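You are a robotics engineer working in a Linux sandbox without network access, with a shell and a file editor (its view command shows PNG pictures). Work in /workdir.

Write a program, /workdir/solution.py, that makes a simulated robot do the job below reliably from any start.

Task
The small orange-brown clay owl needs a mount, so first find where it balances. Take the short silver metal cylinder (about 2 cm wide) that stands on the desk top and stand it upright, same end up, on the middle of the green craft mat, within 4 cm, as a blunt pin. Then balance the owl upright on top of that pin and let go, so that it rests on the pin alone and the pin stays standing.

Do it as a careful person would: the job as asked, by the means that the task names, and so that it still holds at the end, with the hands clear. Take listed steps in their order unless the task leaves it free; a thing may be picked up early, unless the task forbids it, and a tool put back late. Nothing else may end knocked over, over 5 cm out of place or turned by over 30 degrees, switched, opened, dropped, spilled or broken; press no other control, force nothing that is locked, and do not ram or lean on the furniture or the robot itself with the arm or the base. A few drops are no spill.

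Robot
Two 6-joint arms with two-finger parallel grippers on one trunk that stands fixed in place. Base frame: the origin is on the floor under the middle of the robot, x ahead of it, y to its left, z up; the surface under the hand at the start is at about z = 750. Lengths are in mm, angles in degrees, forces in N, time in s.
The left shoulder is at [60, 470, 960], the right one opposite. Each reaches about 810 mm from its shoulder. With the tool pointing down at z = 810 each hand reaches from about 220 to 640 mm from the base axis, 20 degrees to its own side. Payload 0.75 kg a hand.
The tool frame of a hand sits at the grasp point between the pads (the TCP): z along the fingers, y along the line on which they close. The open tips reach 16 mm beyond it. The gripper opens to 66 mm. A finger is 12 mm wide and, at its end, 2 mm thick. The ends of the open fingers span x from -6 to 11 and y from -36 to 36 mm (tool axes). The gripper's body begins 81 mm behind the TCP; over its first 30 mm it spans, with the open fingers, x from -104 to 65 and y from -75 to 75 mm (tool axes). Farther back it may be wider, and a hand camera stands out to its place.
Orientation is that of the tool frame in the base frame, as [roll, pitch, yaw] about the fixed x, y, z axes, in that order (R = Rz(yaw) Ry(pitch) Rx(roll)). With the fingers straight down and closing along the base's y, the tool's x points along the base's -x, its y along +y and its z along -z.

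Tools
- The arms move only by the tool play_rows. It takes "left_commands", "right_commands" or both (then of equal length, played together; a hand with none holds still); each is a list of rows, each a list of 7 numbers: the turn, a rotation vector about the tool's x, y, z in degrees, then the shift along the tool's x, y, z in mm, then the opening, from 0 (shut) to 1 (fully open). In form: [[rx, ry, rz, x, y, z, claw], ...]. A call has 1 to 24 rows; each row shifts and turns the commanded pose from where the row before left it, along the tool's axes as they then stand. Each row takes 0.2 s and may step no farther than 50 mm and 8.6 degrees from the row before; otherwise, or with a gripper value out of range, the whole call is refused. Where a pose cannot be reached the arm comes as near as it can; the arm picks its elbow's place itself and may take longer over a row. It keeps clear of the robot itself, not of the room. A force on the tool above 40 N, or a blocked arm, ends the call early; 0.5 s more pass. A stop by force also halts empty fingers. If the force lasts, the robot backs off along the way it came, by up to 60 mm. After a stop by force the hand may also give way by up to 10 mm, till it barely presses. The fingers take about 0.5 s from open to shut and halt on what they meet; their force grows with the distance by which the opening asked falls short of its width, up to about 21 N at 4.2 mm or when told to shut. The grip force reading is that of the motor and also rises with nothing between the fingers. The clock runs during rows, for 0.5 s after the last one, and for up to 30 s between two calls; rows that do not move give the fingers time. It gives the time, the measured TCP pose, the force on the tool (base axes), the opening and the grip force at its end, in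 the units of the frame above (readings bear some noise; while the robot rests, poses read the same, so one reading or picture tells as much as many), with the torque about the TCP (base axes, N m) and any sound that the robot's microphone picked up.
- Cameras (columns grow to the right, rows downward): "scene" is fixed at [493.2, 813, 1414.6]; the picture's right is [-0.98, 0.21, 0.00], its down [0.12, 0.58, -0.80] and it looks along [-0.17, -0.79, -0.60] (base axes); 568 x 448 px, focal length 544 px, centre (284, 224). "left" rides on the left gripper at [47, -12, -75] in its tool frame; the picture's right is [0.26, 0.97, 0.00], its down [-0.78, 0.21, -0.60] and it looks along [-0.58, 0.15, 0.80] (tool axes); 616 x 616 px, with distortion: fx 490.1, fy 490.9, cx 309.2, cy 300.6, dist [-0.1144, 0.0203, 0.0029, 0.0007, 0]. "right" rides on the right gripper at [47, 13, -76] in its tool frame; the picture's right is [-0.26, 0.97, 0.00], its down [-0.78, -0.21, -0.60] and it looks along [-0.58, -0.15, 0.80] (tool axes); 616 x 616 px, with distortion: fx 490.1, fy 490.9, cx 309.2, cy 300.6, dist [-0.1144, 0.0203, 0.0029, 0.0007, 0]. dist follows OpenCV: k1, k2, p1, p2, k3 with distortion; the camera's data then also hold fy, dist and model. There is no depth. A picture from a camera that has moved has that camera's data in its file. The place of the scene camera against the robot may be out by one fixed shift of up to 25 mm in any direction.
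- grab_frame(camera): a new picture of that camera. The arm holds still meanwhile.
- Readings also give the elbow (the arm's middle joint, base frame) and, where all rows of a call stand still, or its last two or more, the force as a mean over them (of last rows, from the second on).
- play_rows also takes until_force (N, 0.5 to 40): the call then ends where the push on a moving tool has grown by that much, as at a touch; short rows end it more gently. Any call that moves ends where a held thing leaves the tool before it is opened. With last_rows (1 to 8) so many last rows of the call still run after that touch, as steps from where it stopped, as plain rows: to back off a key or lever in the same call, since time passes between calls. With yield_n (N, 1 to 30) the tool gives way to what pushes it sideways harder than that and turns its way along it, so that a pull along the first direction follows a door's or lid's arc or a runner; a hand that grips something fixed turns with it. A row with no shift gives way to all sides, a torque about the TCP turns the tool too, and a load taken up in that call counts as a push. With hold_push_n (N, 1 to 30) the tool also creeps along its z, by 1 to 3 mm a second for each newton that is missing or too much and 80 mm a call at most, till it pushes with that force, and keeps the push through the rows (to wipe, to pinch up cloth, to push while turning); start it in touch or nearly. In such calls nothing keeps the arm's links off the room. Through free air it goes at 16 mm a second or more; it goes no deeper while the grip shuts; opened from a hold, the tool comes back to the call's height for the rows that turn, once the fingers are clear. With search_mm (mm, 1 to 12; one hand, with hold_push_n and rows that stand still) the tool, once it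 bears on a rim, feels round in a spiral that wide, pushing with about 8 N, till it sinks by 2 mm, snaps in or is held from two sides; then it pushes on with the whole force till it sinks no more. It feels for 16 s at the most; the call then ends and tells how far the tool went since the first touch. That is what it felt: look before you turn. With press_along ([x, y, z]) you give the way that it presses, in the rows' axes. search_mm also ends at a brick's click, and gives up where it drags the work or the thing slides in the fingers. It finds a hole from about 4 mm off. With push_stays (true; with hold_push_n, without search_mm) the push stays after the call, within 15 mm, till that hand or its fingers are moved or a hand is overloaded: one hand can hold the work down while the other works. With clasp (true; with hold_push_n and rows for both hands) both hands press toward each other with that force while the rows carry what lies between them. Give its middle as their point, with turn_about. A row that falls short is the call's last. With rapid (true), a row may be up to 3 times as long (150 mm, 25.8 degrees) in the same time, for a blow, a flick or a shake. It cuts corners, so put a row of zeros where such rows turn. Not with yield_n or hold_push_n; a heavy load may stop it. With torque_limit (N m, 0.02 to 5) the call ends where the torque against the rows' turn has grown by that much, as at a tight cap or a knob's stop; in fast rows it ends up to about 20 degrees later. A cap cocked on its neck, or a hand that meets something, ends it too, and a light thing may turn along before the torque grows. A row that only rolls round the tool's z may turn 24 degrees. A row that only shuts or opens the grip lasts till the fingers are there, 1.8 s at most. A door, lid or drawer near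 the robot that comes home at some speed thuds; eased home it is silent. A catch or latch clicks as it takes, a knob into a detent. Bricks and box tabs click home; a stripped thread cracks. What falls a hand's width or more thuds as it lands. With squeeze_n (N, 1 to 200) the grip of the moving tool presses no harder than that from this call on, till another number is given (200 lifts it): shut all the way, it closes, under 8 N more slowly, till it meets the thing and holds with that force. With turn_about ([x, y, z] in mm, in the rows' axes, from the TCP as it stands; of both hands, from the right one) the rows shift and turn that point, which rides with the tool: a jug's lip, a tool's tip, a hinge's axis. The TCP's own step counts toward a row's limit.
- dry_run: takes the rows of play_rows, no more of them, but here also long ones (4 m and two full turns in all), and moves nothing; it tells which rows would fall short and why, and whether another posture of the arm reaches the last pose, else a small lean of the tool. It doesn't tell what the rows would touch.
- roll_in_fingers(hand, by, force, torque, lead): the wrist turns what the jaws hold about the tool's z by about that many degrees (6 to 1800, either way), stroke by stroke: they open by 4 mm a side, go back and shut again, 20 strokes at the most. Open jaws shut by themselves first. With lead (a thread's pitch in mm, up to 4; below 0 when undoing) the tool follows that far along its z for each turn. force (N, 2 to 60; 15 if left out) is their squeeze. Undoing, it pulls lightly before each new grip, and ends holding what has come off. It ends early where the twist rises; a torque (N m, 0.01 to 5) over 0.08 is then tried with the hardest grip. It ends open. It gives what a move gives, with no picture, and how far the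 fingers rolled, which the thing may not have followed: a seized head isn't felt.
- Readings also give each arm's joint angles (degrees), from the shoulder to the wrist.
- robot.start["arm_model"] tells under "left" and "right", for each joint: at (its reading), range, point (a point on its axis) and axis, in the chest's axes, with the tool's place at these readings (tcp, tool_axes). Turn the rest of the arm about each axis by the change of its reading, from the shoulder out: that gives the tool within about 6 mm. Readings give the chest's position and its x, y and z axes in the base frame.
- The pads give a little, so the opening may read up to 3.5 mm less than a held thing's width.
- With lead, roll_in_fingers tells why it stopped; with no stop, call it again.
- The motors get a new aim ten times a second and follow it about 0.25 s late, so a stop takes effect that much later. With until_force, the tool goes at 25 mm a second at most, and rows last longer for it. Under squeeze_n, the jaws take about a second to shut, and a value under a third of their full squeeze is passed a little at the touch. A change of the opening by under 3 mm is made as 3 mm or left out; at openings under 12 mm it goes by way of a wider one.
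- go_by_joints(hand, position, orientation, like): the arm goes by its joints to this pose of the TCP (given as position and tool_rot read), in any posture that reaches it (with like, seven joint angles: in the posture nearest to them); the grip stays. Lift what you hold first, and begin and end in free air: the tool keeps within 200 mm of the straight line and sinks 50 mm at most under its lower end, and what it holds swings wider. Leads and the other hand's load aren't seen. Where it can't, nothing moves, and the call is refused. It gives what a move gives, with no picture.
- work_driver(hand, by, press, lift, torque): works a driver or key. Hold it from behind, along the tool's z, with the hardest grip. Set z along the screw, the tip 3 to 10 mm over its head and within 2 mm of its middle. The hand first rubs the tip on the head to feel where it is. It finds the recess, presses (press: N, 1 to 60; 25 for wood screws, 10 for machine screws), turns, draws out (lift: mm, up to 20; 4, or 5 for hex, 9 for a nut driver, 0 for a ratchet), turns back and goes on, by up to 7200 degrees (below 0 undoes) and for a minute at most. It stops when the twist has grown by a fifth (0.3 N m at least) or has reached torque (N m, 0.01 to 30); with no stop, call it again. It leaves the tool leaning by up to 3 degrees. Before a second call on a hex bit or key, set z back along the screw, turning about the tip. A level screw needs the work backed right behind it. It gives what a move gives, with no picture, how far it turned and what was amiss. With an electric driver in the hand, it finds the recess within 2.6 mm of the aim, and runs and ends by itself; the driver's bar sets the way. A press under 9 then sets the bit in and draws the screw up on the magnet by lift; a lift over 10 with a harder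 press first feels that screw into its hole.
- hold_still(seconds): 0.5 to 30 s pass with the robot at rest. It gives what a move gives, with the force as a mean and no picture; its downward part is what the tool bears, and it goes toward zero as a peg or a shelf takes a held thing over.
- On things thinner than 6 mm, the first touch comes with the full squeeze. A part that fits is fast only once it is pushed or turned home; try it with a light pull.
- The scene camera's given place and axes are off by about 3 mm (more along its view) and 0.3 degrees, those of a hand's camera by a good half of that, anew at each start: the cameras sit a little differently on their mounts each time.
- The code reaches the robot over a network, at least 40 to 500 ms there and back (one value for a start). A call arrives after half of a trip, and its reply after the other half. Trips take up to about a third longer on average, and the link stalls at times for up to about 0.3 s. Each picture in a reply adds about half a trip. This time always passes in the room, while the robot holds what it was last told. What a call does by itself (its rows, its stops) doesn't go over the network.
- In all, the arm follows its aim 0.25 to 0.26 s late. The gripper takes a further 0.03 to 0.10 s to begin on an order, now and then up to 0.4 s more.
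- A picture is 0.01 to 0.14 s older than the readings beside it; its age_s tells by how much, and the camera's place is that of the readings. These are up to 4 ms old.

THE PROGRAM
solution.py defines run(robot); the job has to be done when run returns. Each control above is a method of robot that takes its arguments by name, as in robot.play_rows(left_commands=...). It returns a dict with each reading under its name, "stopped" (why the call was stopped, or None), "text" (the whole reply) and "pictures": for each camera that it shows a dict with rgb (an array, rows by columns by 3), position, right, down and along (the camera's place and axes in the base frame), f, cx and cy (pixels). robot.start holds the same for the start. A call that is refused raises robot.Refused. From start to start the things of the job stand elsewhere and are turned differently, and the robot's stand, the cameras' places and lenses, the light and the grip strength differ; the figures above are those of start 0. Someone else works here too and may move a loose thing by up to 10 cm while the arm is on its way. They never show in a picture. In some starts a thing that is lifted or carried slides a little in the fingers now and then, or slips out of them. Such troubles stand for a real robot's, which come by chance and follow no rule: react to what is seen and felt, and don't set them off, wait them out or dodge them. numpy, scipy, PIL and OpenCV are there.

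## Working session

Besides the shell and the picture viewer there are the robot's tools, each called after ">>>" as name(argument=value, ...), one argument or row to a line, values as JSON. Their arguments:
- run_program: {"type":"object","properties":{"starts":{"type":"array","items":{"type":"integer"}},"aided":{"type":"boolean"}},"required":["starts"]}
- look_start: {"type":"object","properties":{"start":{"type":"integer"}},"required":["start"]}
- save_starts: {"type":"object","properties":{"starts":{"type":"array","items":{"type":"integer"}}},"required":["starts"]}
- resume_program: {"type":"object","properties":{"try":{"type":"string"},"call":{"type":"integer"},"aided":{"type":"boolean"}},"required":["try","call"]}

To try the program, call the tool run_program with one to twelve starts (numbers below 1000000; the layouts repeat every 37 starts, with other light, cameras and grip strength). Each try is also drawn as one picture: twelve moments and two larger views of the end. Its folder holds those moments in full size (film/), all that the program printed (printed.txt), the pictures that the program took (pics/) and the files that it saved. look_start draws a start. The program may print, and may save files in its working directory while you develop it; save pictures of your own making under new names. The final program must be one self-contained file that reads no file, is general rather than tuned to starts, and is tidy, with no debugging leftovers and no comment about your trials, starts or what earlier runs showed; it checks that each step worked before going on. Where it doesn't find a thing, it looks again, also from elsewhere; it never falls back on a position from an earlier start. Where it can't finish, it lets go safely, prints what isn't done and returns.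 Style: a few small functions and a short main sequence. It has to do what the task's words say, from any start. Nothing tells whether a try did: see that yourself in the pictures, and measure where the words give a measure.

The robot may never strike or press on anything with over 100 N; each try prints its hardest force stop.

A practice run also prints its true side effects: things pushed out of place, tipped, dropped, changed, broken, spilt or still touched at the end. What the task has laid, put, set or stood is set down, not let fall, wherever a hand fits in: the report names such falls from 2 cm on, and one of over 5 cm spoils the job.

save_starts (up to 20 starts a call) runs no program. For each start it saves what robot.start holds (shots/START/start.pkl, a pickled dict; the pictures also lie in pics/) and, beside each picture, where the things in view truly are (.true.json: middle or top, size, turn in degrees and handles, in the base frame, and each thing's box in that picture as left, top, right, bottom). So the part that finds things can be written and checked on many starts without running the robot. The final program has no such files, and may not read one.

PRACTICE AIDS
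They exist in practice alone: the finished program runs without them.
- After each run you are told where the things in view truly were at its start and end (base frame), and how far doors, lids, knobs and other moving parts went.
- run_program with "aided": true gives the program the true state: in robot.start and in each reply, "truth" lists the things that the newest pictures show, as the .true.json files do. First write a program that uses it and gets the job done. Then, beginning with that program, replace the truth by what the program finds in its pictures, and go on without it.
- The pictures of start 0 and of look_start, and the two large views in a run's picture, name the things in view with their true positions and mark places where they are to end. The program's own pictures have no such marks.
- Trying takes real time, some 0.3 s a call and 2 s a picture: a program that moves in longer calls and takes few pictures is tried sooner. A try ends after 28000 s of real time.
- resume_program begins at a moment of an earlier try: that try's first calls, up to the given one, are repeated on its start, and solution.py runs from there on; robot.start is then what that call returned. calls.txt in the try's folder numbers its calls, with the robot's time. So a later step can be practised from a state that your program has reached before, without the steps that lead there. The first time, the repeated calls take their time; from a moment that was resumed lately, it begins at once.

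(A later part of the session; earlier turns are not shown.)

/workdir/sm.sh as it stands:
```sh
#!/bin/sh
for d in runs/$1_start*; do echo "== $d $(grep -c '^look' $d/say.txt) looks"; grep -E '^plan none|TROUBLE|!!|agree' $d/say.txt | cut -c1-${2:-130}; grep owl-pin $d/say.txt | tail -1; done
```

```bash
cd /workdir; sh sm.sh 030
```

```text
== runs/030_start37 48 looks
TROUBLE the owl is not where it was
  agree [6.9 6.1] others 4.8
  owl-pin lean [-0.3 -0.6] | true [ 0. -1.  0.] 1
== runs/030_start38 44 looks
  agree [6.7 7.7] others 5.1
  owl-pin lean [1.8 1. ] | true [1. 1. 0.] 1
== runs/030_start39 42 looks
  agree [6.7 7.1] others 6.1
  owl-pin lean [0.8 0.6] | true [-1.  0.  0.] 0
== runs/030_start40 46 looks
  agree [7.3 7. ] others 5.0
  owl-pin lean [ 0.1 -0.5] | true [0. 0. 0.] 1
== runs/030_start42 47 looks
TROUBLE the cylinder is not where it was
  agree [7.5 7.1] others 5.0
  owl-pin lean [-1.  -1.2] | true [0. 2. 1.] 2
== runs/030_start43 43 looks
  agree [6.9 6.5] others 4.9
  owl-pin lean [0.1 0.7] | true [2. 0. 1.] 1
== runs/030_start44 43 looks
  agree [7.  6.4] others 5.2
  owl-pin lean [0.2 0. ] | true [-2.  0.  0.] 0
== runs/030_start46 46 looks
TROUBLE the cylinder is not where it was
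  agree [6.5 5.7] others 5.0
  owl-pin lean [ 0.7 -1.4] | true [1. 0. 0.] 1
== runs/030_start47 46 looks
TROUBLE the cylinder is not where it was
  agree [6.4 6. ] others 4.8
  owl-pin lean [ 1.2 -0.8] | true [ 1. -2.  0.] 0
== runs/030_start49 103 looks
!! play_rows t: 24.7
TROUBLE the cylinder is not between the fingers
TROUBLE the right hand does not reach there
TROUBLE the right hand does not reach there
TROUBLE the right hand does not reach there
TROUBLE the right hand does not reach there
TROUBLE the right hand does not reach there
TROUBLE the right hand does not reach there
TROUBLE the right hand does not reach there
TROUBLE the right hand does not reach there
TROUBLE the right hand does not reach there
TROUBLE the right hand does not reach there
TROUBLE the right hand does not reach there
TROUBLE the right hand does not reach there
TROUBLE the right hand does not reach there
TROUBLE the right hand does not reach there
== runs/030_start51 47 looks
  agree [5.4 5.2] others 4.4
  owl-pin lean [0.8 0.4] | true [1. 0. 0.] 0
== runs/030_start53 44 looks
  agree [8.2 7.2] others 5.6
  owl-pin lean [ 0.7 -0.1] | true [0. 0. 1.] 0
```

```bash
cd /workdir && ls && head -40 runs/030_start49/say.txt; cat runs/030_start49/calls.txt | head -40
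```

```text
an1.py
an2.py
an3.py
an4.py
bak
dev.py
fitowl.py
fixstats.pkl
grid.py
held_cases.pkl
kin.py
lagfit.py
lagplot.py
layouts.py
lib.py
mk.sh
mk_held.py
mont.py
p_arm.py
p_arm0.py
p_geom.py
p_see.py
p_task.py
pics
pm.py
probe.py
probe_head.py
runs
sh_pics.py
shots
sm.sh
solution.py
start0
t_agree.py
t_col.py
t_cov.py
t_ff.py
t_fix.py
t_held.py
t_held2.py
t_hp.py
t_lie.py
t_mat.py
t_mat2.py
t_ov.py
t_ov2.py
t_owl.py
t_pin.py
t_pin2.py
t_plan.py
t_s30.py
t_watch.py
tab.py
ticks.py
view
x_lie.py
x_slip.py
x_slip2.py
look 0 l nogrid [0. 0. 0. 0. 0. 0.] [  27.5 -110.8    0. ] {'coupler': ([243.0, 86.0, 762.0], 0), 'owl': ([278.0, -75.0, 778.0], 0)}
look 1 r nogrid [0. 0. 0. 0. 0. 0.] [  27.5 -110.8    0. ] {'coupler': ([243.0, 86.0, 762.0], 0), 'owl': ([278.0, -75.0, 778.0], 0)}
  find cylinder 1.00 ('err', array([  3.2, -78.5,   1.5]))
  find cylinder 1.12 ('err', array([  16. , -111.5,    1.5]))
  find owl 0.78 ('err', array([ -6.5, -79.8,  -9.8]))
  find owl 0.88 ('err', array([  23. , -110. ,    1.4]))
plan cylinder [231.5  85.3 751. ] left tilt 22 heading -160 -57 via [0. 0. 0.]
look 2 l nogrid [0. 0. 0. 0. 0. 0.] [  27.5 -110.8    0. ] {'coupler': ([243.0, 86.0, 762.0], 0), 'owl': ([278.0, -75.0, 778.0], 0)}
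  find cylinder 1.16 ('err', array([ 30.7, -91.8,   2.5]))
    19.2 l go [312.  128.9 820. ] err [ 0.8 -0.4 -1.1] F [2.5, -2.8, 5.2] w 66.0
look 3 l nogrid [0. 0. 0. 0. 0. 0.] [  27.5 -110.8    0. ] {'coupler': ([243.0, 86.0, 762.0], 0), 'owl': ([278.0, -75.0, 778.0], 0)}
  find cylinder 1.30 ('err', array([ 30.9, -93.5,   2.5]))
    21.3 l go [277.4 114.5 787. ] err [ 0.4  0.8 -0.8] F [2.0, -0.9, 5.9] w 66.0
look 4 l nogrid [0. 0. 0. 0. 0. 0.] [  27.5 -110.8    0. ] {'coupler': ([243.0, 86.0, 762.0], 0), 'owl': ([278.0, -75.0, 778.0], 0)}
  find cylinder 1.25 ('err', array([ 33.1, -96.4,   2.5]))
    23.3 l go [253.3 102.1 775. ] err [-0.3  0.4  0.2] F [3.3, -1.4, 4.4] w 66.0
!! play_rows t: 24.7
left_position: [252.7, 102.4, 774.1]
left_tool_rot:  None ['heard: thud, thud, thud']
TROUBLE the cylinder is not between the fingers
    29.7 l go [308.8 122.9 884. ] err [ 0.2 -0.6  2.7] F [-1.3, 0.5, -8.6] w 66.0
look 5 l nogrid [0. 0. 0. 0. 0. 0.] [  15.4 -123.4    0. ] {'coupler': ([291.0, 267.0, 10.0], 90), 'owl': ([278.0, -75.0, 778.0], 0)}
look 6 r nogrid [0. 0. 0. 0. 0. 0.] [  15.4 -123.4    0. ] {'owl': ([278.0, -75.0, 778.0], 0)}
  find cylinder 0.17 None
  find cylinder -0.02 None
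  find owl 0.75 ('err', array([-20.3, -98.6, -10.9]))
  find owl 0.89 ('err', array([  11.3, -123.7,    1.4]))
look 7 l nogrid [0. 0. 0. 0. 0. 0.] [  15.4 -123.4    0. ] {'owl': ([278.0, -75.0, 778.0], 0)}
look 8 r nogrid [0. 0. 0. 0. 0. 0.] [  15.4 -123.4    0. ] {'owl': ([278.0, -75.0, 778.0], 0)}
  find cylinder -0.25 None
  find cylinder 0.00 None
  find owl 0.78 ('err', array([ -7.7, -88.1, -10.7]))
  find owl 0.62 ('err', array([  16.6, -124.3,    1.4]))
look 9 l nogrid [0. 0. 0. 0. 0. 0.] [  15.4 -123.4    0. ] {'owl': ([278.0, -75.0, 778.0], 0)}
look 10 r nogrid [0. 0. 0. 0. 0. 0.] [  15.4 -123.4    0. ] {'owl': ([278.0, -75.0, 778.0], 0)}
  find cylinder 0.38 None
  find cylinder 0.25 None
  find owl 0.00 None
  find owl 0.47 None
look 11 l nogrid [0. 0. 0. 0. 0. 0.] [  15.4 -123.4    0. ] {'owl': ([278.0, -75.0, 778.0], 0)}
1 1.5 s go_by_joints
2 3.1 s go_by_joints
3 3.2 s grab_frame
4 5.4 s go_by_joints
5 5.5 s grab_frame
6 7.4 s go_by_joints
7 8.8 s go_by_joints
8 8.9 s grab_frame
9 10.3 s go_by_joints
10 16.9 s go_by_joints
11 17.0 s grab_frame
12 17.2 s dry_run
13 19.2 s play_rows
14 19.3 s grab_frame
15 19.5 s dry_run
16 21.3 s play_rows
17 21.4 s grab_frame
18 21.7 s dry_run
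19 23.3 s play_rows
20 24.7 s play_rows
21 26.1 s play_rows
22 26.2 s dry_run
23 29.7 s play_rows
24 32.2 s go_by_joints
25 33.0 s go_by_joints
26 33.1 s grab_frame
27 35.2 s go_by_joints
28 35.3 s grab_frame
29 37.3 s go_by_joints
30 38.7 s go_by_joints
31 38.8 s grab_frame
32 40.3 s go_by_joints
33 45.8 s go_by_joints
34 45.9 s grab_frame
35 47.7 s go_by_joints
36 49.5 s go_by_joints
37 49.7 s grab_frame
38 51.6 s go_by_joints
39 56.5 s go_by_joints
40 56.6 s grab_frame
```

```bash
cd /workdir && cat p_geom.py p_arm.py
```

```text
"""Stand the metal cylinder on the middle of the craft mat and balance the clay owl on it."""
from collections import namedtuple
from contextlib import suppress
from itertools import product

import cv2
import numpy as np
from scipy.ndimage import map_coordinates
from scipy.optimize import least_squares
from scipy.spatial.transform import Rotation

UP = np.array([0.0, 0.0, 1.0])
DESK_Z = 750.0
MAT_Z = 752.0
MAT_SIZE = np.array([370.0, 500.0])
CELL = 10.0                                   # pitch of the mat's printed grid

Kind = namedtuple("Kind", "name radius height grip widths")     # grip: the TCP, back and up from the foot
PIN = Kind("cylinder", 9.5, 25.0, (5.0, 23.0), (14, 23))
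OWL = Kind("owl", 22.0, 64.0, (2.0, 23.0), (26, 45))
Thing = namedtuple("Thing", "kind foot axes")


class Trouble(Exception):
    """A step did not work."""


# ---------------------------------------------------------------- geometry

def turn(vector):
    """Rotation matrix of a rotation vector in radians."""
    return cv2.Rodrigues(np.array(vector, float))[0]


def rotvec(matrix):
    return Rotation.from_matrix(matrix).as_rotvec()


def about_z(degrees):
    return turn([0, 0, np.radians(degrees)])


def about_y(degrees):
    return turn([0, np.radians(degrees), 0])


def unit(vectors):
    return vectors / np.linalg.norm(vectors, axis=-1, keepdims=True)


def bearing(vector):
    return np.degrees(np.arctan2(vector[1], vector[0]))


def lean(thing):
    return np.degrees(np.arccos(min(thing.axes[2, 2], 1)))


def centre(thing):
    return thing.foot + 0.44 * thing.kind.height * thing.axes[:, 2]


def best(fits):
    """Of tuples that begin with a score, the one with the highest."""
    return max(fits, key=lambda fit: fit[0], default=(0, None))


def tool_axes(heading, tilt):
    """Tool that points down, leaned by tilt toward heading, with level jaws."""
    return about_z(heading) @ about_y(180 - tilt)


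# ---------------------------------------------------------------- pictures

class View:
    """A picture with its camera's place p and axes R (right, down, along)."""

    def __init__(self, picture):
        self.rgb = picture["rgb"].astype(np.float32)
        self.p = np.array(picture["position"], float)
        self.R = turn(rotvec(np.array([picture[k] for k in ("right", "down", "along")], float).T))
        self.f = picture["f"]
        self.K = np.array([[self.f, 0, picture["cx"]], [0, picture.get("fy", self.f), picture["cy"]], [0, 0, 1]])
        self.dist = np.array(picture.get("dist", np.zeros(5)), float)
        r, g, b = cv2.split(cv2.GaussianBlur(self.rgb, (0, 0), 1.0) + 4)
        green = (g > 1.3 * r) & (g > 0.97 * b) & (b > 1.08 * r) & (g > 22)
        self.mat = cv2.morphologyEx(green.astype(np.uint8), cv2.MORPH_CLOSE, np.ones((9, 9), np.uint8))
        self.desk = ((self.mat == 0) & (g > 35) & (r > 0.8 * g) & (r < 1.4 * g)).astype(np.uint8)

    def rays(self, pixels):
        flat = cv2.undistortPoints(np.array(pixels, float).reshape(-1, 1, 2), self.K, self.dist).reshape(-1, 2)
        return np.c_[flat, np.ones(len(flat))] @ self.R.T

    def on_level(self, pixels, z):
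        rays = self.rays(pixels)
        return self.p + rays * ((z - self.p[2]) / np.minimum(rays[:, 2:], -1e-3))

    def pixels(self, points):
        c = (points - self.p) @ self.R
        x, y = (np.clip(c[..., i] / np.maximum(c[..., 2], 1e-3), -1.3, 1.3) for i in (0, 1))
        k1, k2, p1, p2, k3 = self.dist
        r = x * x + y * y
        gain = 1 + r * (k1 + r * (k2 + r * k3))
        bent = np.stack([x * gain + 2 * p1 * x * y + p2 * (r + 2 * x * x),
                         y * gain + 2 * p2 * x * y + p1 * (r + 2 * y * y)], -1)
        return bent * self.K.diagonal()[:2] + self.K[:2, 2]

    def inside(self, pixels):
        return ((pixels > 2) & (pixels < np.array(self.rgb.shape[1::-1]) - 3)).all(-1)


def sample(image, pixels):
    return map_coordinates(image, [pixels[..., 1], pixels[..., 0]], order=1, output=float)


# ---------------------------------------------------------------- the mat as a ruler

def grid_lines(view):
    """Rays to points on the mat's white lines, and the normals of the planes through these lines."""
    grey = cv2.GaussianBlur(view.rgb.mean(2), (0, 0), 1.3)
    gy, gx = np.gradient(grey)
    (gxy, gxx), gyy = np.gradient(gx), np.gradient(gy)[0]
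    half = np.hypot((gxx - gyy) / 2, gxy)
    across, along = (gxx + gyy) / 2 - half, (gxx + gyy) / 2 + half
    angle = 0.5 * np.arctan2(-2 * gxy, gyy - gxx)
    normal = np.dstack([np.cos(angle), np.sin(angle)])
    offset = (gx * normal[..., 0] + gy * normal[..., 1]) / np.maximum(-across, 1e-6)
    ridge = (across < -0.012 * grey) & (abs(along) < -0.3 * across) & (abs(offset) < 0.55)
    y, x = np.nonzero(ridge & (cv2.erode(view.mat, np.ones((5, 5), np.uint8)) > 0))
    if len(x) < 200:
        return None
    y, x = y[::len(x) // 5000 + 1], x[::len(x) // 5000 + 1]
    pixels = np.c_[x, y] + offset[y, x, None] * normal[y, x]
    rays = view.rays(pixels)
    return unit(rays), unit(np.cross(rays, view.rays(pixels + normal[y, x, ::-1] * [1, -1])))


def slants(rays, normals, twist):
    """How far each bit of line is from lying at a fixed x, and at a fixed y."""
    R = turn(twist)
    return ((normals @ R.T)[:, :2] / np.sqrt(1 - (rays @ R.T)[:, :2] ** 2))[:, ::-1]


def fit_grid(view, yaws):
    """The camera's true axes in the grid's frame and its place up to whole cells, or None."""
    lines = grid_lines(view)
    if lines is None:
        return None
    rays, normals = lines
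    leans, few = np.radians([-6, -3, 0, 3, 6]), slice(None, None, len(rays) // 400 + 1)
    twist = min((rotvec(about_z(-yaw) @ turn([a, b, 0])) for a in leans for b in leans for yaw in yaws),
                key=lambda t: np.minimum(abs(slants(rays[few], normals[few], t)).min(1), 0.12).mean())
    off = abs(slants(rays, normals, twist))
    family, seen, height = off.argmin(1), rays @ turn(twist).T, max(view.p[2] - MAT_Z, 20)
    flat = seen[:, :2] / np.maximum(-seen[:, 2:], 1e-3)
    place = flat[np.arange(len(flat)), family]
    spacing = view.f * CELL / height / (1 + place ** 2)
    keep = (off.min(1) < 0.15) & (off.max(1) > 0.3) & (seen[:, 2] < -0.1) & (spacing > 5)
    rays, family, flat, place, spacing = (a[keep] for a in (rays, family, flat, place, spacing))
    if np.bincount(family, minlength=2).min() < 150:
        return None

    def misses(x, part):
        d = rays[part] @ turn(x[:3]).T
        at = x[3:5][family[part]] - x[5] * d[np.arange(len(d)), family[part]] / d[:, 2]
        return ((at / CELL + 0.5) % 1 - 0.5) * spacing[part]

    # Lock on to a well seen patch of the grid, then take in more and more of it.
    steep = np.argsort((flat ** 2).sum(1))
    for seed in steep[[len(steep) // 8, len(steep) // 3, len(steep) // 25]]:
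        away = np.linalg.norm(flat - flat[seed], axis=1) * height
        patch = away < max(35, np.sort(away)[100])
        heights = np.arange(max(0.93 * height - 14, 15), 1.07 * height + 14, height / 200)
        waves = np.exp(2j * np.pi * heights[:, None] * place[patch] / CELL)
        waves = np.stack([waves[:, family[patch] == i].sum(1) for i in (0, 1)], 1)
        best = abs(waves).sum(1).argmax()
        x = np.r_[twist, -np.angle(waves[best]) * CELL / 2 / np.pi, heights[best]]
        for reach in away[patch].max() * np.array([1, 1.5, 2.2, 3.5, 6, 99]):
            x = least_squares(lambda x: np.r_[misses(x, away <= reach), 20 * (x[:3] - twist)], x,
                              loss="cauchy", f_scale=0.7, x_scale=[0.01] * 3 + [1] * 3, ftol=1e-4).x
        if (abs(misses(x, away >= 0)) < 0.7).mean() > 0.7:
            return turn(x[:3]) @ view.R, np.r_[x[3:5], MAT_Z + x[5]]
    return None


class Mat:
    """The craft mat: its middle and turn in the base frame. Its grid tells where a camera truly is."""

    def __init__(self, middle, yaw):
        self.middle, self.yaw, self.R = np.r_[middle[:2], MAT_Z], yaw, about_z(yaw)

    def covers(self, point, margin=0):
        return (abs((point - self.middle) @ self.R)[..., :2] < MAT_SIZE / 2 + margin).all(-1)

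    def under(self, point):
        """The place on the mat or the desk below this point."""
        return np.r_[point[:2], MAT_Z if self.covers(point) else DESK_Z]

    def edge_fit(self, view, axis, shift):
        """How well two opposite edges, shifted along their axis, lie between green and bare desk."""
        votes = 0.0
        for side in (-1, 1):
            edge = np.zeros((60, 3))
            edge[:, 1 - axis] = np.linspace(-0.48, 0.48, 60) * MAT_SIZE[1 - axis]
            edge[:, axis] = side * MAT_SIZE[axis] / 2 + shift
            inner, outer = (view.pixels(self.middle + (edge + side * out * np.eye(3)[axis]) @ self.R.T)
                            for out in (-4, 5))
            clear = view.inside(inner) & view.inside(outer) & (np.linalg.norm(inner - outer, axis=1) > 4)
            votes += (clear * sample(view.mat, inner) * sample(view.desk, outer)).sum()
        return votes

    def edge_shift(self, view):
        """By how much, in whole cells, the mat's edges lie elsewhere in this view."""
        shifts = CELL * np.arange(-6, 7)
        votes = np.array([[self.edge_fit(view, axis, s) - abs(s) / 100 for s in shifts] for axis in (0, 1)])
        return np.r_[shifts[votes.argmax(1)] * (votes.max(1) > 10), 0] @ self.R.T

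    def fix(self, view):
        """Put the view's camera where the grid and the edges say it is. Tells whether the grid was found."""
        fit = fit_grid(view, self.yaw + np.arange(-9, 10, 3))
        if fit is None:
            return False
        R, p = fit
        if view.mat.mean() < 0.12 and np.degrees(np.linalg.norm(rotvec(self.R @ R @ view.R.T))) > 2:
            return False                      # a sliver of the grid does not overrule what is known
        corner = self.middle - self.R @ np.r_[MAT_SIZE / 2, MAT_Z]
        p[:2] += CELL * np.round(((view.p - corner) @ self.R - p)[:2] / CELL)
        view.R, view.p = self.R @ R, corner + self.R @ p
        if view.p[2] > MAT_Z + 150:
            view.p = view.p - self.edge_shift(view)
        return True


def find_mat(views):
    """The mat, roughly: the rectangle of its size with most green and least bright, bare desk in it; or None."""
    cells = np.dstack([*np.meshgrid(np.arange(0, 1100, 5), np.arange(-700, 700, 5)), np.full((280, 220), MAT_Z)])
    votes = [np.float32(view.mat) - view.desk * (view.rgb[..., 1] > 0.8 * cv2.mean(view.rgb, view.mat)[1])
             for view in views]
    fits = []
    for yaw in range(-44, 46, 2):
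        points = cells @ about_z(yaw).T
        green = sum(cv2.remap(vote, np.float32(view.pixels(points)), None, cv2.INTER_NEAREST)
                    for view, vote in zip(views, votes))
        green = cv2.blur(green, tuple(int(side / 5) for side in MAT_SIZE), borderType=cv2.BORDER_CONSTANT)
        fits.append((green.max(), Mat(points[green >= green.max() - 1e-4].mean(0), yaw)))
    share, mat = best(fits)
    return mat if share > 0.3 else None


# ---------------------------------------------------------------- arms

SHOULDER = {"left": np.array([60.0, 470.0, 960.0]), "right": np.array([60.0, -470.0, 960.0])}
UPPER_ARM, ELBOW_CRANK, FOREARM, HAND = 305.9, 11.23, 300.0, 199.7
FULL_OPENING = 66.0
SQUEEZE = 25


def forward(hand, q):
    """Place and axes of the tool at the joint angles q."""
    R = about_z(q[0])
    p = SHOULDER[hand] + UPPER_ARM * (R @ about_y(q[1] + ELBOW_CRANK))[:, 2]
    R = R @ about_y(q[1] + q[2])
    p = p + FOREARM * R[:, 2]
    R = R @ about_z(q[3]) @ about_y(q[4]) @ about_z(q[5])
    return p + HAND * R[:, 2], R


def inverse(hand, p, R):
    """Joint angles, elbow up, that give this tool pose; None if it is too far."""
    d = p - HAND * R[:, 2] - SHOULDER[hand]
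    span = np.linalg.norm(d)
    if not 50 < span < UPPER_ARM + FOREARM - 1:
        return None
    lift = np.arccos((UPPER_ARM ** 2 + span ** 2 - FOREARM ** 2) / (2 * UPPER_ARM * span))
    bend = np.arccos((span ** 2 - UPPER_ARM ** 2 - FOREARM ** 2) / (2 * UPPER_ARM * FOREARM))
    q = np.degrees([np.arctan2(d[1], d[0]), np.arccos(d[2] / span) - lift, bend]) + [0, -ELBOW_CRANK, ELBOW_CRANK]
    M = (about_z(q[0]) @ about_y(q[1] + q[2])).T @ R
    return np.r_[q, np.degrees([np.arctan2(M[1, 2], M[0, 2]), np.arccos(M[2, 2]), np.arctan2(M[2, 1], -M[2, 0])])]


def path(poses, step):
    """Tool poses along the straight ways from each of these poses to the next."""
    steps = []
    for (p0, R0), (p1, R1) in zip(poses, poses[1:]):
        twist = rotvec(R1 @ R0.T)
        n = int(max(np.linalg.norm(p1 - p0), 250 * np.linalg.norm(twist)) / step) + 1
        steps += [(p0 + (p1 - p0) * k, turn(twist * k) @ R0) for k in np.arange(1, n + 1) / n]
    return steps


class Arm:
    """One arm. Poses are true ones: the joints' zero errors and their friction are allowed for here."""

    def __init__(self, robot, hand):
        self.robot, self.hand, self.reading = robot, hand, robot.start
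        self.side = 1 if hand == "left" else -1
        self.command = self.read_pose()           # where the motors were last told to be
        self.opening, self.grasp = 1.0, None
        self.extra_lag = np.zeros((2, 6))         # learnt on the way, for rising and falling joint angles
        self.zero_errors, self.shift, self.fixes = np.zeros(6), np.zeros(3), []

    def read_pose(self):
        return (np.array(self.reading[self.hand + "_position"], float),
                Rotation.from_euler("xyz", self.reading[self.hand + "_tool_rot"], degrees=True).as_matrix())

    def joints(self):
        return inverse(self.hand, *self.read_pose())

    def joints_for(self, p, R):
        q = inverse(self.hand, p - self.shift, R)
        if q is None:
            raise Trouble(f"the {self.hand} hand does not reach there")
        return q - self.zero_errors

    def pose(self):
        p, R = forward(self.hand, self.joints() + self.zero_errors)
        return p + self.shift, R

    def width(self):
        return self.reading[self.hand + "_width"]

    def lag(self, q):
        """Where friction and weight leave each joint against its command, when rising and when falling."""
        upper, fore, roll = np.sin(np.radians([q[1] + ELBOW_CRANK, q[1] + q[2], q[3]]))
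        return self.extra_lag + [
            [-0.1, -0.42 + 0.64 * upper + 0.26 * fore, -0.6 + 0.7 * fore, -0.15 - 0.2 * roll, -0.2, -0.2],
            [0.1, 0.15 + 1.85 * upper + 1.55 * fore, 0.35 + 0.55 * fore, 0.15 - 0.2 * roll, 0.25, 0.2]]

    def call(self, control, **arguments):
        try:
            self.reading = getattr(self.robot, control)(**arguments)
        except self.robot.Refused as refusal:
            raise Trouble(f"the {self.hand} hand's move was refused: {refusal}")
        if self.reading["stopped"]:
            self.command = self.read_pose()
            if "left the tool" in self.reading["stopped"]:
                self.grasp = None
            raise Trouble(f"the {self.hand} hand was stopped: {self.reading['stopped']}")

    def swing(self, p, R):
        """Go to a pose by the joints, through free air."""
        q = self.joints_for(p, R)
        p, R = forward(self.hand, q)
        self.call("go_by_joints", hand=self.hand, position=p.tolist(),
                  orientation=Rotation.from_matrix(R).as_euler("xyz", degrees=True).tolist(),
                  like=np.insert(q * ([-self.side, 1, 1, -self.side, 1, -self.side]), 2, 0).tolist())
        self.command = p, R

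    def play(self, commands):
        """Send the motors through these poses, one row each."""
        for first in range(0, len(commands), 24):
            part = [self.command] + commands[first:first + 24]
            rows = {self.hand + "_commands": [
                np.r_[np.degrees(rotvec(R0.T @ R1)), (p1 - p0) @ R0, self.opening].tolist()
                for (p0, R0), (p1, R1) in zip(part, part[1:])]}
            if self.robot.dry_run(**rows).get(self.hand + " hand would fall short"):
                raise Trouble(f"the {self.hand} hand would fall short")
            self.call("play_rows", **rows)
            self.command = part[-1]

    def go(self, *poses, step=20):
        """Move along straight ways through these poses, by so many mm a row."""
        q, aim, commands = self.joints(), inverse(self.hand, *self.command), [self.command]
        way = np.full(6, -1)
        for pose in path((self.pose(),) + poses, step):
            goal = self.joints_for(*pose)
            moves = abs(goal - q) > [0.03, 0.06, 0.06, 0.2, 0.1, 0.2]
            way[moves], q[moves] = (goal < q)[moves], goal[moves]
            aim[moves] = (goal - self.lag(goal)[way, np.arange(6)])[moves]
            commands += path([commands[-1], forward(self.hand, aim)], 36)
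        self.play(commands[1:] + commands[-1:])
        miss, moved = self.joints() - q, np.nonzero(way >= 0)[0]
        self.extra_lag[way[moved], moved] += 0.4 * np.clip(miss[moved], -0.5, 0.5)

    def settle(self, p, R, within=2.0):
        """Go to a pose slowly, and again until the hand is there."""
        for _ in range(3):
            self.go((p, R), step=10)
            if np.linalg.norm(self.pose()[0] - p) < within:
                break

    def grip(self, width, **options):
        self.opening = float(np.clip(width / FULL_OPENING, 0, 1))
        self.call("play_rows", **{self.hand + "_commands": [[0] * 6 + [self.opening]] * 2}, **options)

    def look(self, mat):
        """A picture with the camera's true pose; where the grid shows, the arm is calibrated on it."""
        view = View(self.robot.grab_frame(camera=self.hand)["pictures"][self.hand])
        p, R = self.read_pose()
        place, axes = (view.p - p) @ R, R.T @ view.R
        p, R = self.pose()
        view.p, view.R = p + R @ place, R @ axes
        if mat.fix(view):
            R = view.R @ axes.T
            self.calibrate(view.p - R @ place, R)
        return view

    def calibrate(self, p, R):
        def misses(errors):
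            turns = [np.degrees(rotvec(seen @ forward(self.hand, q + errors)[1].T)) / 0.2 for q, seen in self.fixes]
            return np.r_[np.ravel(turns), errors / [0.6, 0.2, 0.2, 3, 3, 3]]

        self.fixes = self.fixes[-7:] + [(self.joints(), R)]
        self.zero_errors = least_squares(misses, self.zero_errors, loss="soft_l1").x
        self.shift = p - forward(self.hand, self.joints() + self.zero_errors)[0]
```

```bash
cd /workdir && cat p_task.py
```

```text
# ---------------------------------------------------------------- planning

Route = namedtuple("Route", "arm approach carry")

APPROACH = (90, 110), (65, 45), (28, 12), (0, 0)                # back and up from the grasp
RETREAT = (0, 60), (60, 110)
LIFT = 17.0                                   # things are carried low, so that a slip does no harm
HALT = 60.0                                   # the last stretch of a carry runs along the fingers
RIGHTING = (180, 45, -42), (0, -37, 50), (0, -42, 45)                               # heading from the lying owl's axis,
TURNING = [(flip, tilt, tilt) for flip in (0, 180) for tilt in (-25, 0, 25)]    # and tilt before and after
STAND_X = 182.0                               # front of the robot's own stand
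HAND_BALLS = np.array([[0, 0, 0, 21], [47, 0, -75, 32], [50, 0, -105, 25]]
                      + [[0, side * y, z, r] for side in (-1, 1)
                         for y, z, r in ((36, 8, 10), (48, -25, 14), (60, -60, 18), (60, -95, 20))], float)


def grasp_pose(kind, foot, heading, tilt, back=0, up=0):
    return foot + about_z(heading) @ [-kind.grip[0] - back, 0, kind.grip[1] + up], tool_axes(heading, tilt)


def strain(arm, poses, others=()):
    """How near these poses come to a joint's end, the wrist's dead point, the stand or other things."""
    strains = []
    for p, R in poses:
        q = inverse(arm.hand, p - arm.shift, R)
        if q is None:
            return np.inf
        balls, radii = p + HAND_BALLS[:, :3] @ R.T, HAND_BALLS[:, 3]
        room = [(66 - q[1]) / 8, (q[2] - 32) / 12, (160 - abs(q[3])) / 40, (q[4] - 15) / 20, (120 - q[4]) / 15,
                (165 - abs(q[5])) / 30, ((balls[:, 0] - radii).min() - arm.shift[0] - STAND_X) / 15]
        for other in others:
            nearest = other.foot + np.clip(balls[:, 2:] - other.foot[2], 0, other.kind.height) * UP
            room.append((np.linalg.norm(balls - nearest, axis=1) - radii - other.kind.radius).min() / 18)
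        if min(room) <= 0:
            return np.inf
        strains.append(np.sum(np.power(room, -2)))
    return (max(strains) + np.mean(strains)) / 2


def plan(arms, thing, goal, others, failures):
    """The easiest way for one arm to take a thing and bring it to the goal, or None."""
    kind, routes = thing.kind, []
    for arm, tilt in product(arms, (22, 31, 40)):
        starts, ends = [], []
        for heading in range(-180, 180, 10):
            poses = [grasp_pose(kind, thing.foot, heading, tilt, *step) for step in APPROACH]
            angle = np.radians(heading - bearing(thing.axes[:, 0]))
            askew = (np.sin(2 * angle) ** 2 + np.cos(angle) ** 2) * (kind is OWL)       # least from wing to wing
            starts.append((strain(arm, poses, others) + askew + failures * np.random.rand(), heading, poses))
        for heading in bearing(goal - SHOULDER[arm.hand]) + np.array([-20, -10, 0, 10, 20]):
            poses = [grasp_pose(kind, goal, heading, tilt, *step) for step in ((0, 0), (0, 12), *RETREAT)]
            ends.append((strain(arm, poses, others if goal[2] == MAT_Z else ()), heading))
        for (cost0, heading0, approach), (cost1, heading1) in product(sorted(starts)[:4], sorted(ends)[:2]):
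            for via in ([0, 0, 0], [70, 0, 0], [40, 70, 0], [40, -70, 0]) if cost0 + cost1 < np.inf else ():
                carry = [grasp_pose(kind, np.r_[thing.foot[:2], MAT_Z] + shift, heading0, tilt, 0, LIFT) for shift in (0, via)]
                carry.append(grasp_pose(kind, np.r_[goal[:2], MAT_Z], heading1, tilt, HALT, LIFT))
                cost = cost0 + cost1 + strain(arm, path(carry, 35), others) + np.linalg.norm(via) / 200
                routes.append((cost + abs(heading0 - heading1) / 200, Route(arm, approach, carry)))
    cost, route = min(routes, key=lambda option: option[0], default=(np.inf, None))
    return route if cost < 60 else None


def swings(arms, owl, pin, mat, grips):
    """Ways to take the lying owl by its middle and swing it about, easiest first, each with where it then would lie."""
    middle, ways = centre(owl), []
    shifts = [0 * UP] + [np.clip(mat.middle + [-140, y, 0] - middle, -90, 90) * [1, 1, 0] for y in (-160, 0, 160)]
    for arm, (flip, before, after) in product(arms, grips):
        heading = bearing(owl.axes[:, 2]) + flip
        R = tool_axes(heading, before)
        approach = [(middle + 7 * UP - back * R[:, 2], R) for back in (120, 70, 30, 0)]
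        cost = strain(arm, approach, [pin])
        for spin, shift in product(range(-180, 181, 45), shifts) if cost < 60 else ():
            swing = [(middle + 26 * UP + k * shift, tool_axes(heading + k * spin, before + k * (after - before)))
                     for k in np.linspace(0, 1, 9)]
            axes = about_z(spin) @ owl.axes
            ways.append((cost + strain(arm, swing, [pin]) + abs(spin) / 100 + np.linalg.norm(shift) / 100,
                         Route(arm, approach, swing), Thing(OWL, middle + shift - axes @ OWL_MIDDLE, axes)))
    return sorted((way for way in ways if way[0] < 60), key=lambda way: way[0])


def plan_righting(arms, owl, pin, mat):
    """A route that swings the lying owl onto its foot, or else one that lays it where this can be done."""
    for _, route, _ in swings(arms, owl, pin, mat, RIGHTING):
        return route
    for _, route, laid in swings(arms, owl, pin, mat, TURNING):
        if any(cost < 30 for cost, _, _ in swings(arms, laid, pin, mat, RIGHTING)):
            return route
    raise Trouble("no hand can stand the owl up")


# ---------------------------------------------------------------- handling

def ahead_of(arm):
    """The level direction in which the fingers lean."""
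    return unit(np.cross(arm.pose()[1][:, 1], UP))


class Grasp:
    """How a thing sits in a hand, and a spot where it could be set down."""

    def __init__(self, arm, thing, spot):
        self.arm, self.kind, self.spot = arm, thing.kind, spot
        self.seat = self.first_seat = self.seat_of(thing)

    def seat_of(self, thing):
        p, R = self.arm.pose()
        return Thing(self.kind, (thing.foot - p) @ R, R.T @ thing.axes)

    def thing(self, seat=None, drop=0):
        (p, R), seat = self.arm.pose(), seat or self.seat
        return Thing(self.kind, p + R @ seat.foot - drop * UP, R @ seat.axes)

    def pose(self, foot, upright=False):
        """The tool pose that brings the thing's foot to this place, and if asked takes the lean off it."""
        R = self.arm.pose()[1]
        R = turn(upright * np.cross(R @ self.seat.axes[:, 2], UP)) @ R
        return foot - R @ self.seat.foot, R

    def check(self, *views):
        """See how the thing sits now."""
        gripped = self.thing(self.first_seat)
        if self.kind is PIN:
            thing = find_pin(views[0], gripped.foot, 40, SLIDING)
        else:
            share, thing = track_owl(views, gripped, *[self.thing(drop=drop) for drop in (0, 9, 18)])
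            thing = thing if share > 0.5 else None
        if thing is None:
            raise Trouble(f"the {self.kind.name} is not seen as it should sit in the hand")
        self.seat = self.seat_of(thing)
        if np.linalg.norm(centre(thing) - centre(gripped)) > 13 or abs(lean(thing) - lean(gripped)) > 18:
            raise Trouble(f"the {self.kind.name} has slid in the fingers")
        return thing


def pick_up(route, thing, mat):
    """Close in on the thing, looking on the way, and grip it."""
    arm, kind, seen = route.arm, thing.kind, thing
    arm.swing(*route.approach[0])
    for (p, R), within in zip(route.approach[1:], (6, 4, 2)):
        seen = find(kind, arm.look(mat), mat.under(centre(seen)), 20)
        if seen is None or seen.axes[:, 2] @ thing.axes[:, 2] < 0.95:
            raise Trouble(f"the {kind.name} is not where it was")
        arm.settle(p + centre(seen) - centre(thing), R, within)
    arm.grip(0, squeeze_n=SQUEEZE)
    if not kind.widths[0] < arm.width() < kind.widths[1]:
        raise Trouble(f"the {kind.name} is not between the fingers")
    arm.grasp = Grasp(arm, seen, mat.under(seen.foot))


def carry(route, mat):
    """Lift the held thing and carry it along the route in short stages, each at the height that it then needs."""
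    arm, grasp = route.arm, route.arm.grasp
    for p, R in route.carry[:1] + path(route.carry, 50):
        arm.go((p + (MAT_Z + LIFT - (p + R @ grasp.seat.foot)[2]) * UP, R), step=10)
        grasp.spot = mat.under(grasp.thing().foot)
        foot = grasp.check(arm.look(mat)).foot
        if foot[2] < MAT_Z + LIFT - 4:
            arm.go(grasp.pose(np.r_[foot[:2], MAT_Z + LIFT]), step=10)


def set_down(arm, spot):
    """Lower the held thing onto this spot and draw the hand away."""
    grasp = arm.grasp
    spot = spot + 0.75 * grasp.kind.radius * np.sin(np.radians(lean(grasp.thing()))) * UP
    height = grasp.thing().foot[2] - spot[2]
    if height > 6:
        arm.go(grasp.pose(spot + height * UP), step=10)
        arm.settle(*grasp.pose(spot + 5 * UP))
    arm.go(grasp.pose(np.r_[grasp.thing().foot[:2], spot[2] - 1]), step=3)
    back_off(arm)


def back_off(arm):
    """Open the fingers and draw them up and back."""
    arm.grasp = None
    arm.grip(FULL_OPENING)
    p, R = arm.pose()
    arm.go(*[(p - back * ahead_of(arm) + up * UP, R) for back, up in RETREAT], step=12)


def park(arm):
    """Set down what the hand holds and take it out of the way."""
    if arm.grasp:
        set_down(arm, arm.grasp.spot)
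    if arm.pose()[0][2] < MAT_Z + 120:
        back_off(arm)
    arm.swing(SHOULDER[arm.hand] + [190, -130 * arm.side, 120], tool_axes(-35 * arm.side, 0))


# ---------------------------------------------------------------- the steps of the job

def find(kind, view, near, reach):
    return (find_owl if kind is OWL else find_pin)(view, near, reach)


def locate_mat(robot):
    """The mat, from the fixed camera or else from the hands' cameras."""
    for cameras in ["scene"], ["left", "right"]:
        mat = find_mat([View(robot.grab_frame(camera=name)["pictures"][name]) for name in cameras])
        if mat:
            return mat
    raise Trouble("the mat was not found")


def survey(arms, mat):
    """The pin and the owl, as seen from above, or None once the owl is on the pin.
    What is not found is looked for from other places."""
    found = {}
    for ahead, aside, heading in (-235, 310, 88), (-200, 200, 95), (-170, 260, 55), (-200, 60, 100):
        views = []
        for arm in arms:
            arm.swing(mat.middle + [ahead, aside * arm.side, 248], tool_axes(-heading * arm.side, 0))
            views.append(arm.look(mat))
            park(arm)
        raised = [find_owl(view, mat.middle + PIN.height * UP, 30) for view in views]
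        if all(raised) and lean(raised[0]) < 10 and np.linalg.norm(raised[0].foot - raised[1].foot) < 15:
            return None
        for kind in PIN, OWL:
            seen = [(view, find(kind, view, mat.middle - [150, 0, 1], 400)) for view in views]
            seen = [(np.linalg.norm(thing.foot - view.p), thing) for view, thing in seen if thing]
            if seen:
                found[kind] = min(seen, key=lambda sight: sight[0])[1]
        if len(found) == 2:
            return found[PIN], found[OWL]
    raise Trouble("no owl was found" if PIN in found else "no upright cylinder was found")


def stand_up(arms, owl, pin, mat):
    """Stand the fallen owl on its foot again, or lay it ready for that."""
    route = plan_righting(arms, owl, pin, mat)
    arm = route.arm
    pick_up(route, owl, mat)
    arm.go(*route.carry, step=10)
    arm.grasp.spot = mat.under(arm.grasp.thing().foot)
    set_down(arm, mat.under(arm.grasp.check(arm.look(mat)).foot))


def watch(arm, holder, mat):
    """Bring the free hand's camera down to where it sees the held owl and the pin from the side."""
    ahead, ways = ahead_of(holder), []
    spot = mat.under(holder.grasp.thing().foot + ahead * HALT / 2)
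    for angle, tilt, back in product((125, 110, 95, 80), (30, 38), (130, 155, 180)):
        way = [grasp_pose(OWL, spot, bearing(ahead) + angle * holder.side, tilt, back, up) for up in (130, 28)]
        ways.append((-abs(angle - 110) / 10 - back / 30 - strain(arm, way), way))
    high, low = best(ways)[1]
    arm.swing(*high)
    above = arm.look(mat)
    arm.go(low)
    return above, arm.look(mat)


def agree(arm, views, mat):
    """The grid's cells look alike: place the holding hand in the one that suits the other hand's views of the owl."""
    front, held, fits = arm.look(mat), arm.grasp.thing(), []
    place = front.p
    for cells, facing in product(product((0, -1, 1), (0, -1, 1), [0]), (0, 180)):
        shift = CELL * mat.R @ cells
        front.p = place + shift
        share, owl = track_owl([*views, front], Thing(OWL, held.foot + shift, held.axes @ about_z(facing)))
        fits.append((share - 0.02 * any(cells), shift, owl))
    _, shift, owl = best(fits)
    arm.shift = arm.shift + shift
    arm.grasp.seat = arm.grasp.seat_of(owl)


def mount(arm, watcher, pin, mat):
    """Bring the held owl upright over the pin, lower it until it rests there, and let go."""
    grasp = arm.grasp
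    agree(arm, watch(watcher, arm, mat), mat)
    for _ in range(14):
        side = watcher.look(mat)
        owl = grasp.check(side, arm.look(mat))
        top = pin.foot + PIN.height * UP
        aside, gap = np.linalg.norm((owl.foot - top)[:2]), (owl.foot - top)[2]
        if aside > 30:
            pin = find(PIN, side, mat.under(pin.foot), 20)
            if pin is None:
                raise Trouble("the cylinder is not where it was")
            top = pin.foot + PIN.height * UP
        clearance = np.clip(aside, 5, 13)
        if aside < 3 and lean(owl) < 4 and gap < 1.2:
            return back_off(arm)
        if aside < 2.5 and lean(owl) < 3 and gap < 7:
            arm.go(grasp.pose(top - 1 * UP), step=2)
        elif gap < clearance - 3:
            arm.go(grasp.pose(owl.foot + (clearance - gap) * UP), step=6)
        else:
            arm.go(grasp.pose(top + (clearance - 0.5) * UP, upright=lean(owl) > 2), step=8)
    raise Trouble("the owl could not be lined up with the cylinder")


def next_move(arms, pin, owl, mat, placed, failures):
    """What to move next, where to, and by which route. If the direct way is barred, a thing goes part of the way."""
    moves = [(owl, pin.foot + PIN.height * UP) if placed else (pin, mat.middle - [8, 0, 0])]
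    for thing in [owl] if placed else [pin, owl]:
        moves.append((thing, mat.under(mat.middle + 130 * unit(thing.foot - mat.middle - [1, 0, 0]))))
    for thing, goal in moves:
        route = plan(arms, thing, goal, [pin if thing is owl else owl], failures)
        if route and np.linalg.norm(goal - thing.foot) > 20:
            return thing, goal, route
    raise Trouble("no hand can bring the " + moves[0][0].kind.name + " there")


def run(robot):
    arms = [Arm(robot, hand) for hand in ("left", "right")]
    placed, failures = False, 0
    for _ in range(30):
        try:
            for arm in arms:
                park(arm)
            mat = locate_mat(robot)
            things = survey(arms, mat)
            if things is None:
                return print("Done: the owl rests on the cylinder in the middle of the mat.")
            pin, owl = things
            placed = np.linalg.norm(pin.foot - mat.middle) < 25
            if lean(owl) > 45:
                stand_up(arms, owl, pin, mat)
                continue
            thing, goal, route = next_move(arms, pin, owl, mat, placed, failures)
            pick_up(route, thing, mat)
            carry(route, mat)
            if goal[2] > MAT_Z:
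                mount(route.arm, arms[route.arm is arms[0]], pin, mat)
            else:
                set_down(route.arm, goal)
        except Trouble as trouble:
            print("Trouble:", trouble)
            failures += 1
            if failures == 15:
                break
    for arm in arms:
        with suppress(Trouble):
            park(arm)
    print("Not done: the owl is not on the cylinder" + ("." if placed else ", which is not on the middle of the mat."))
```

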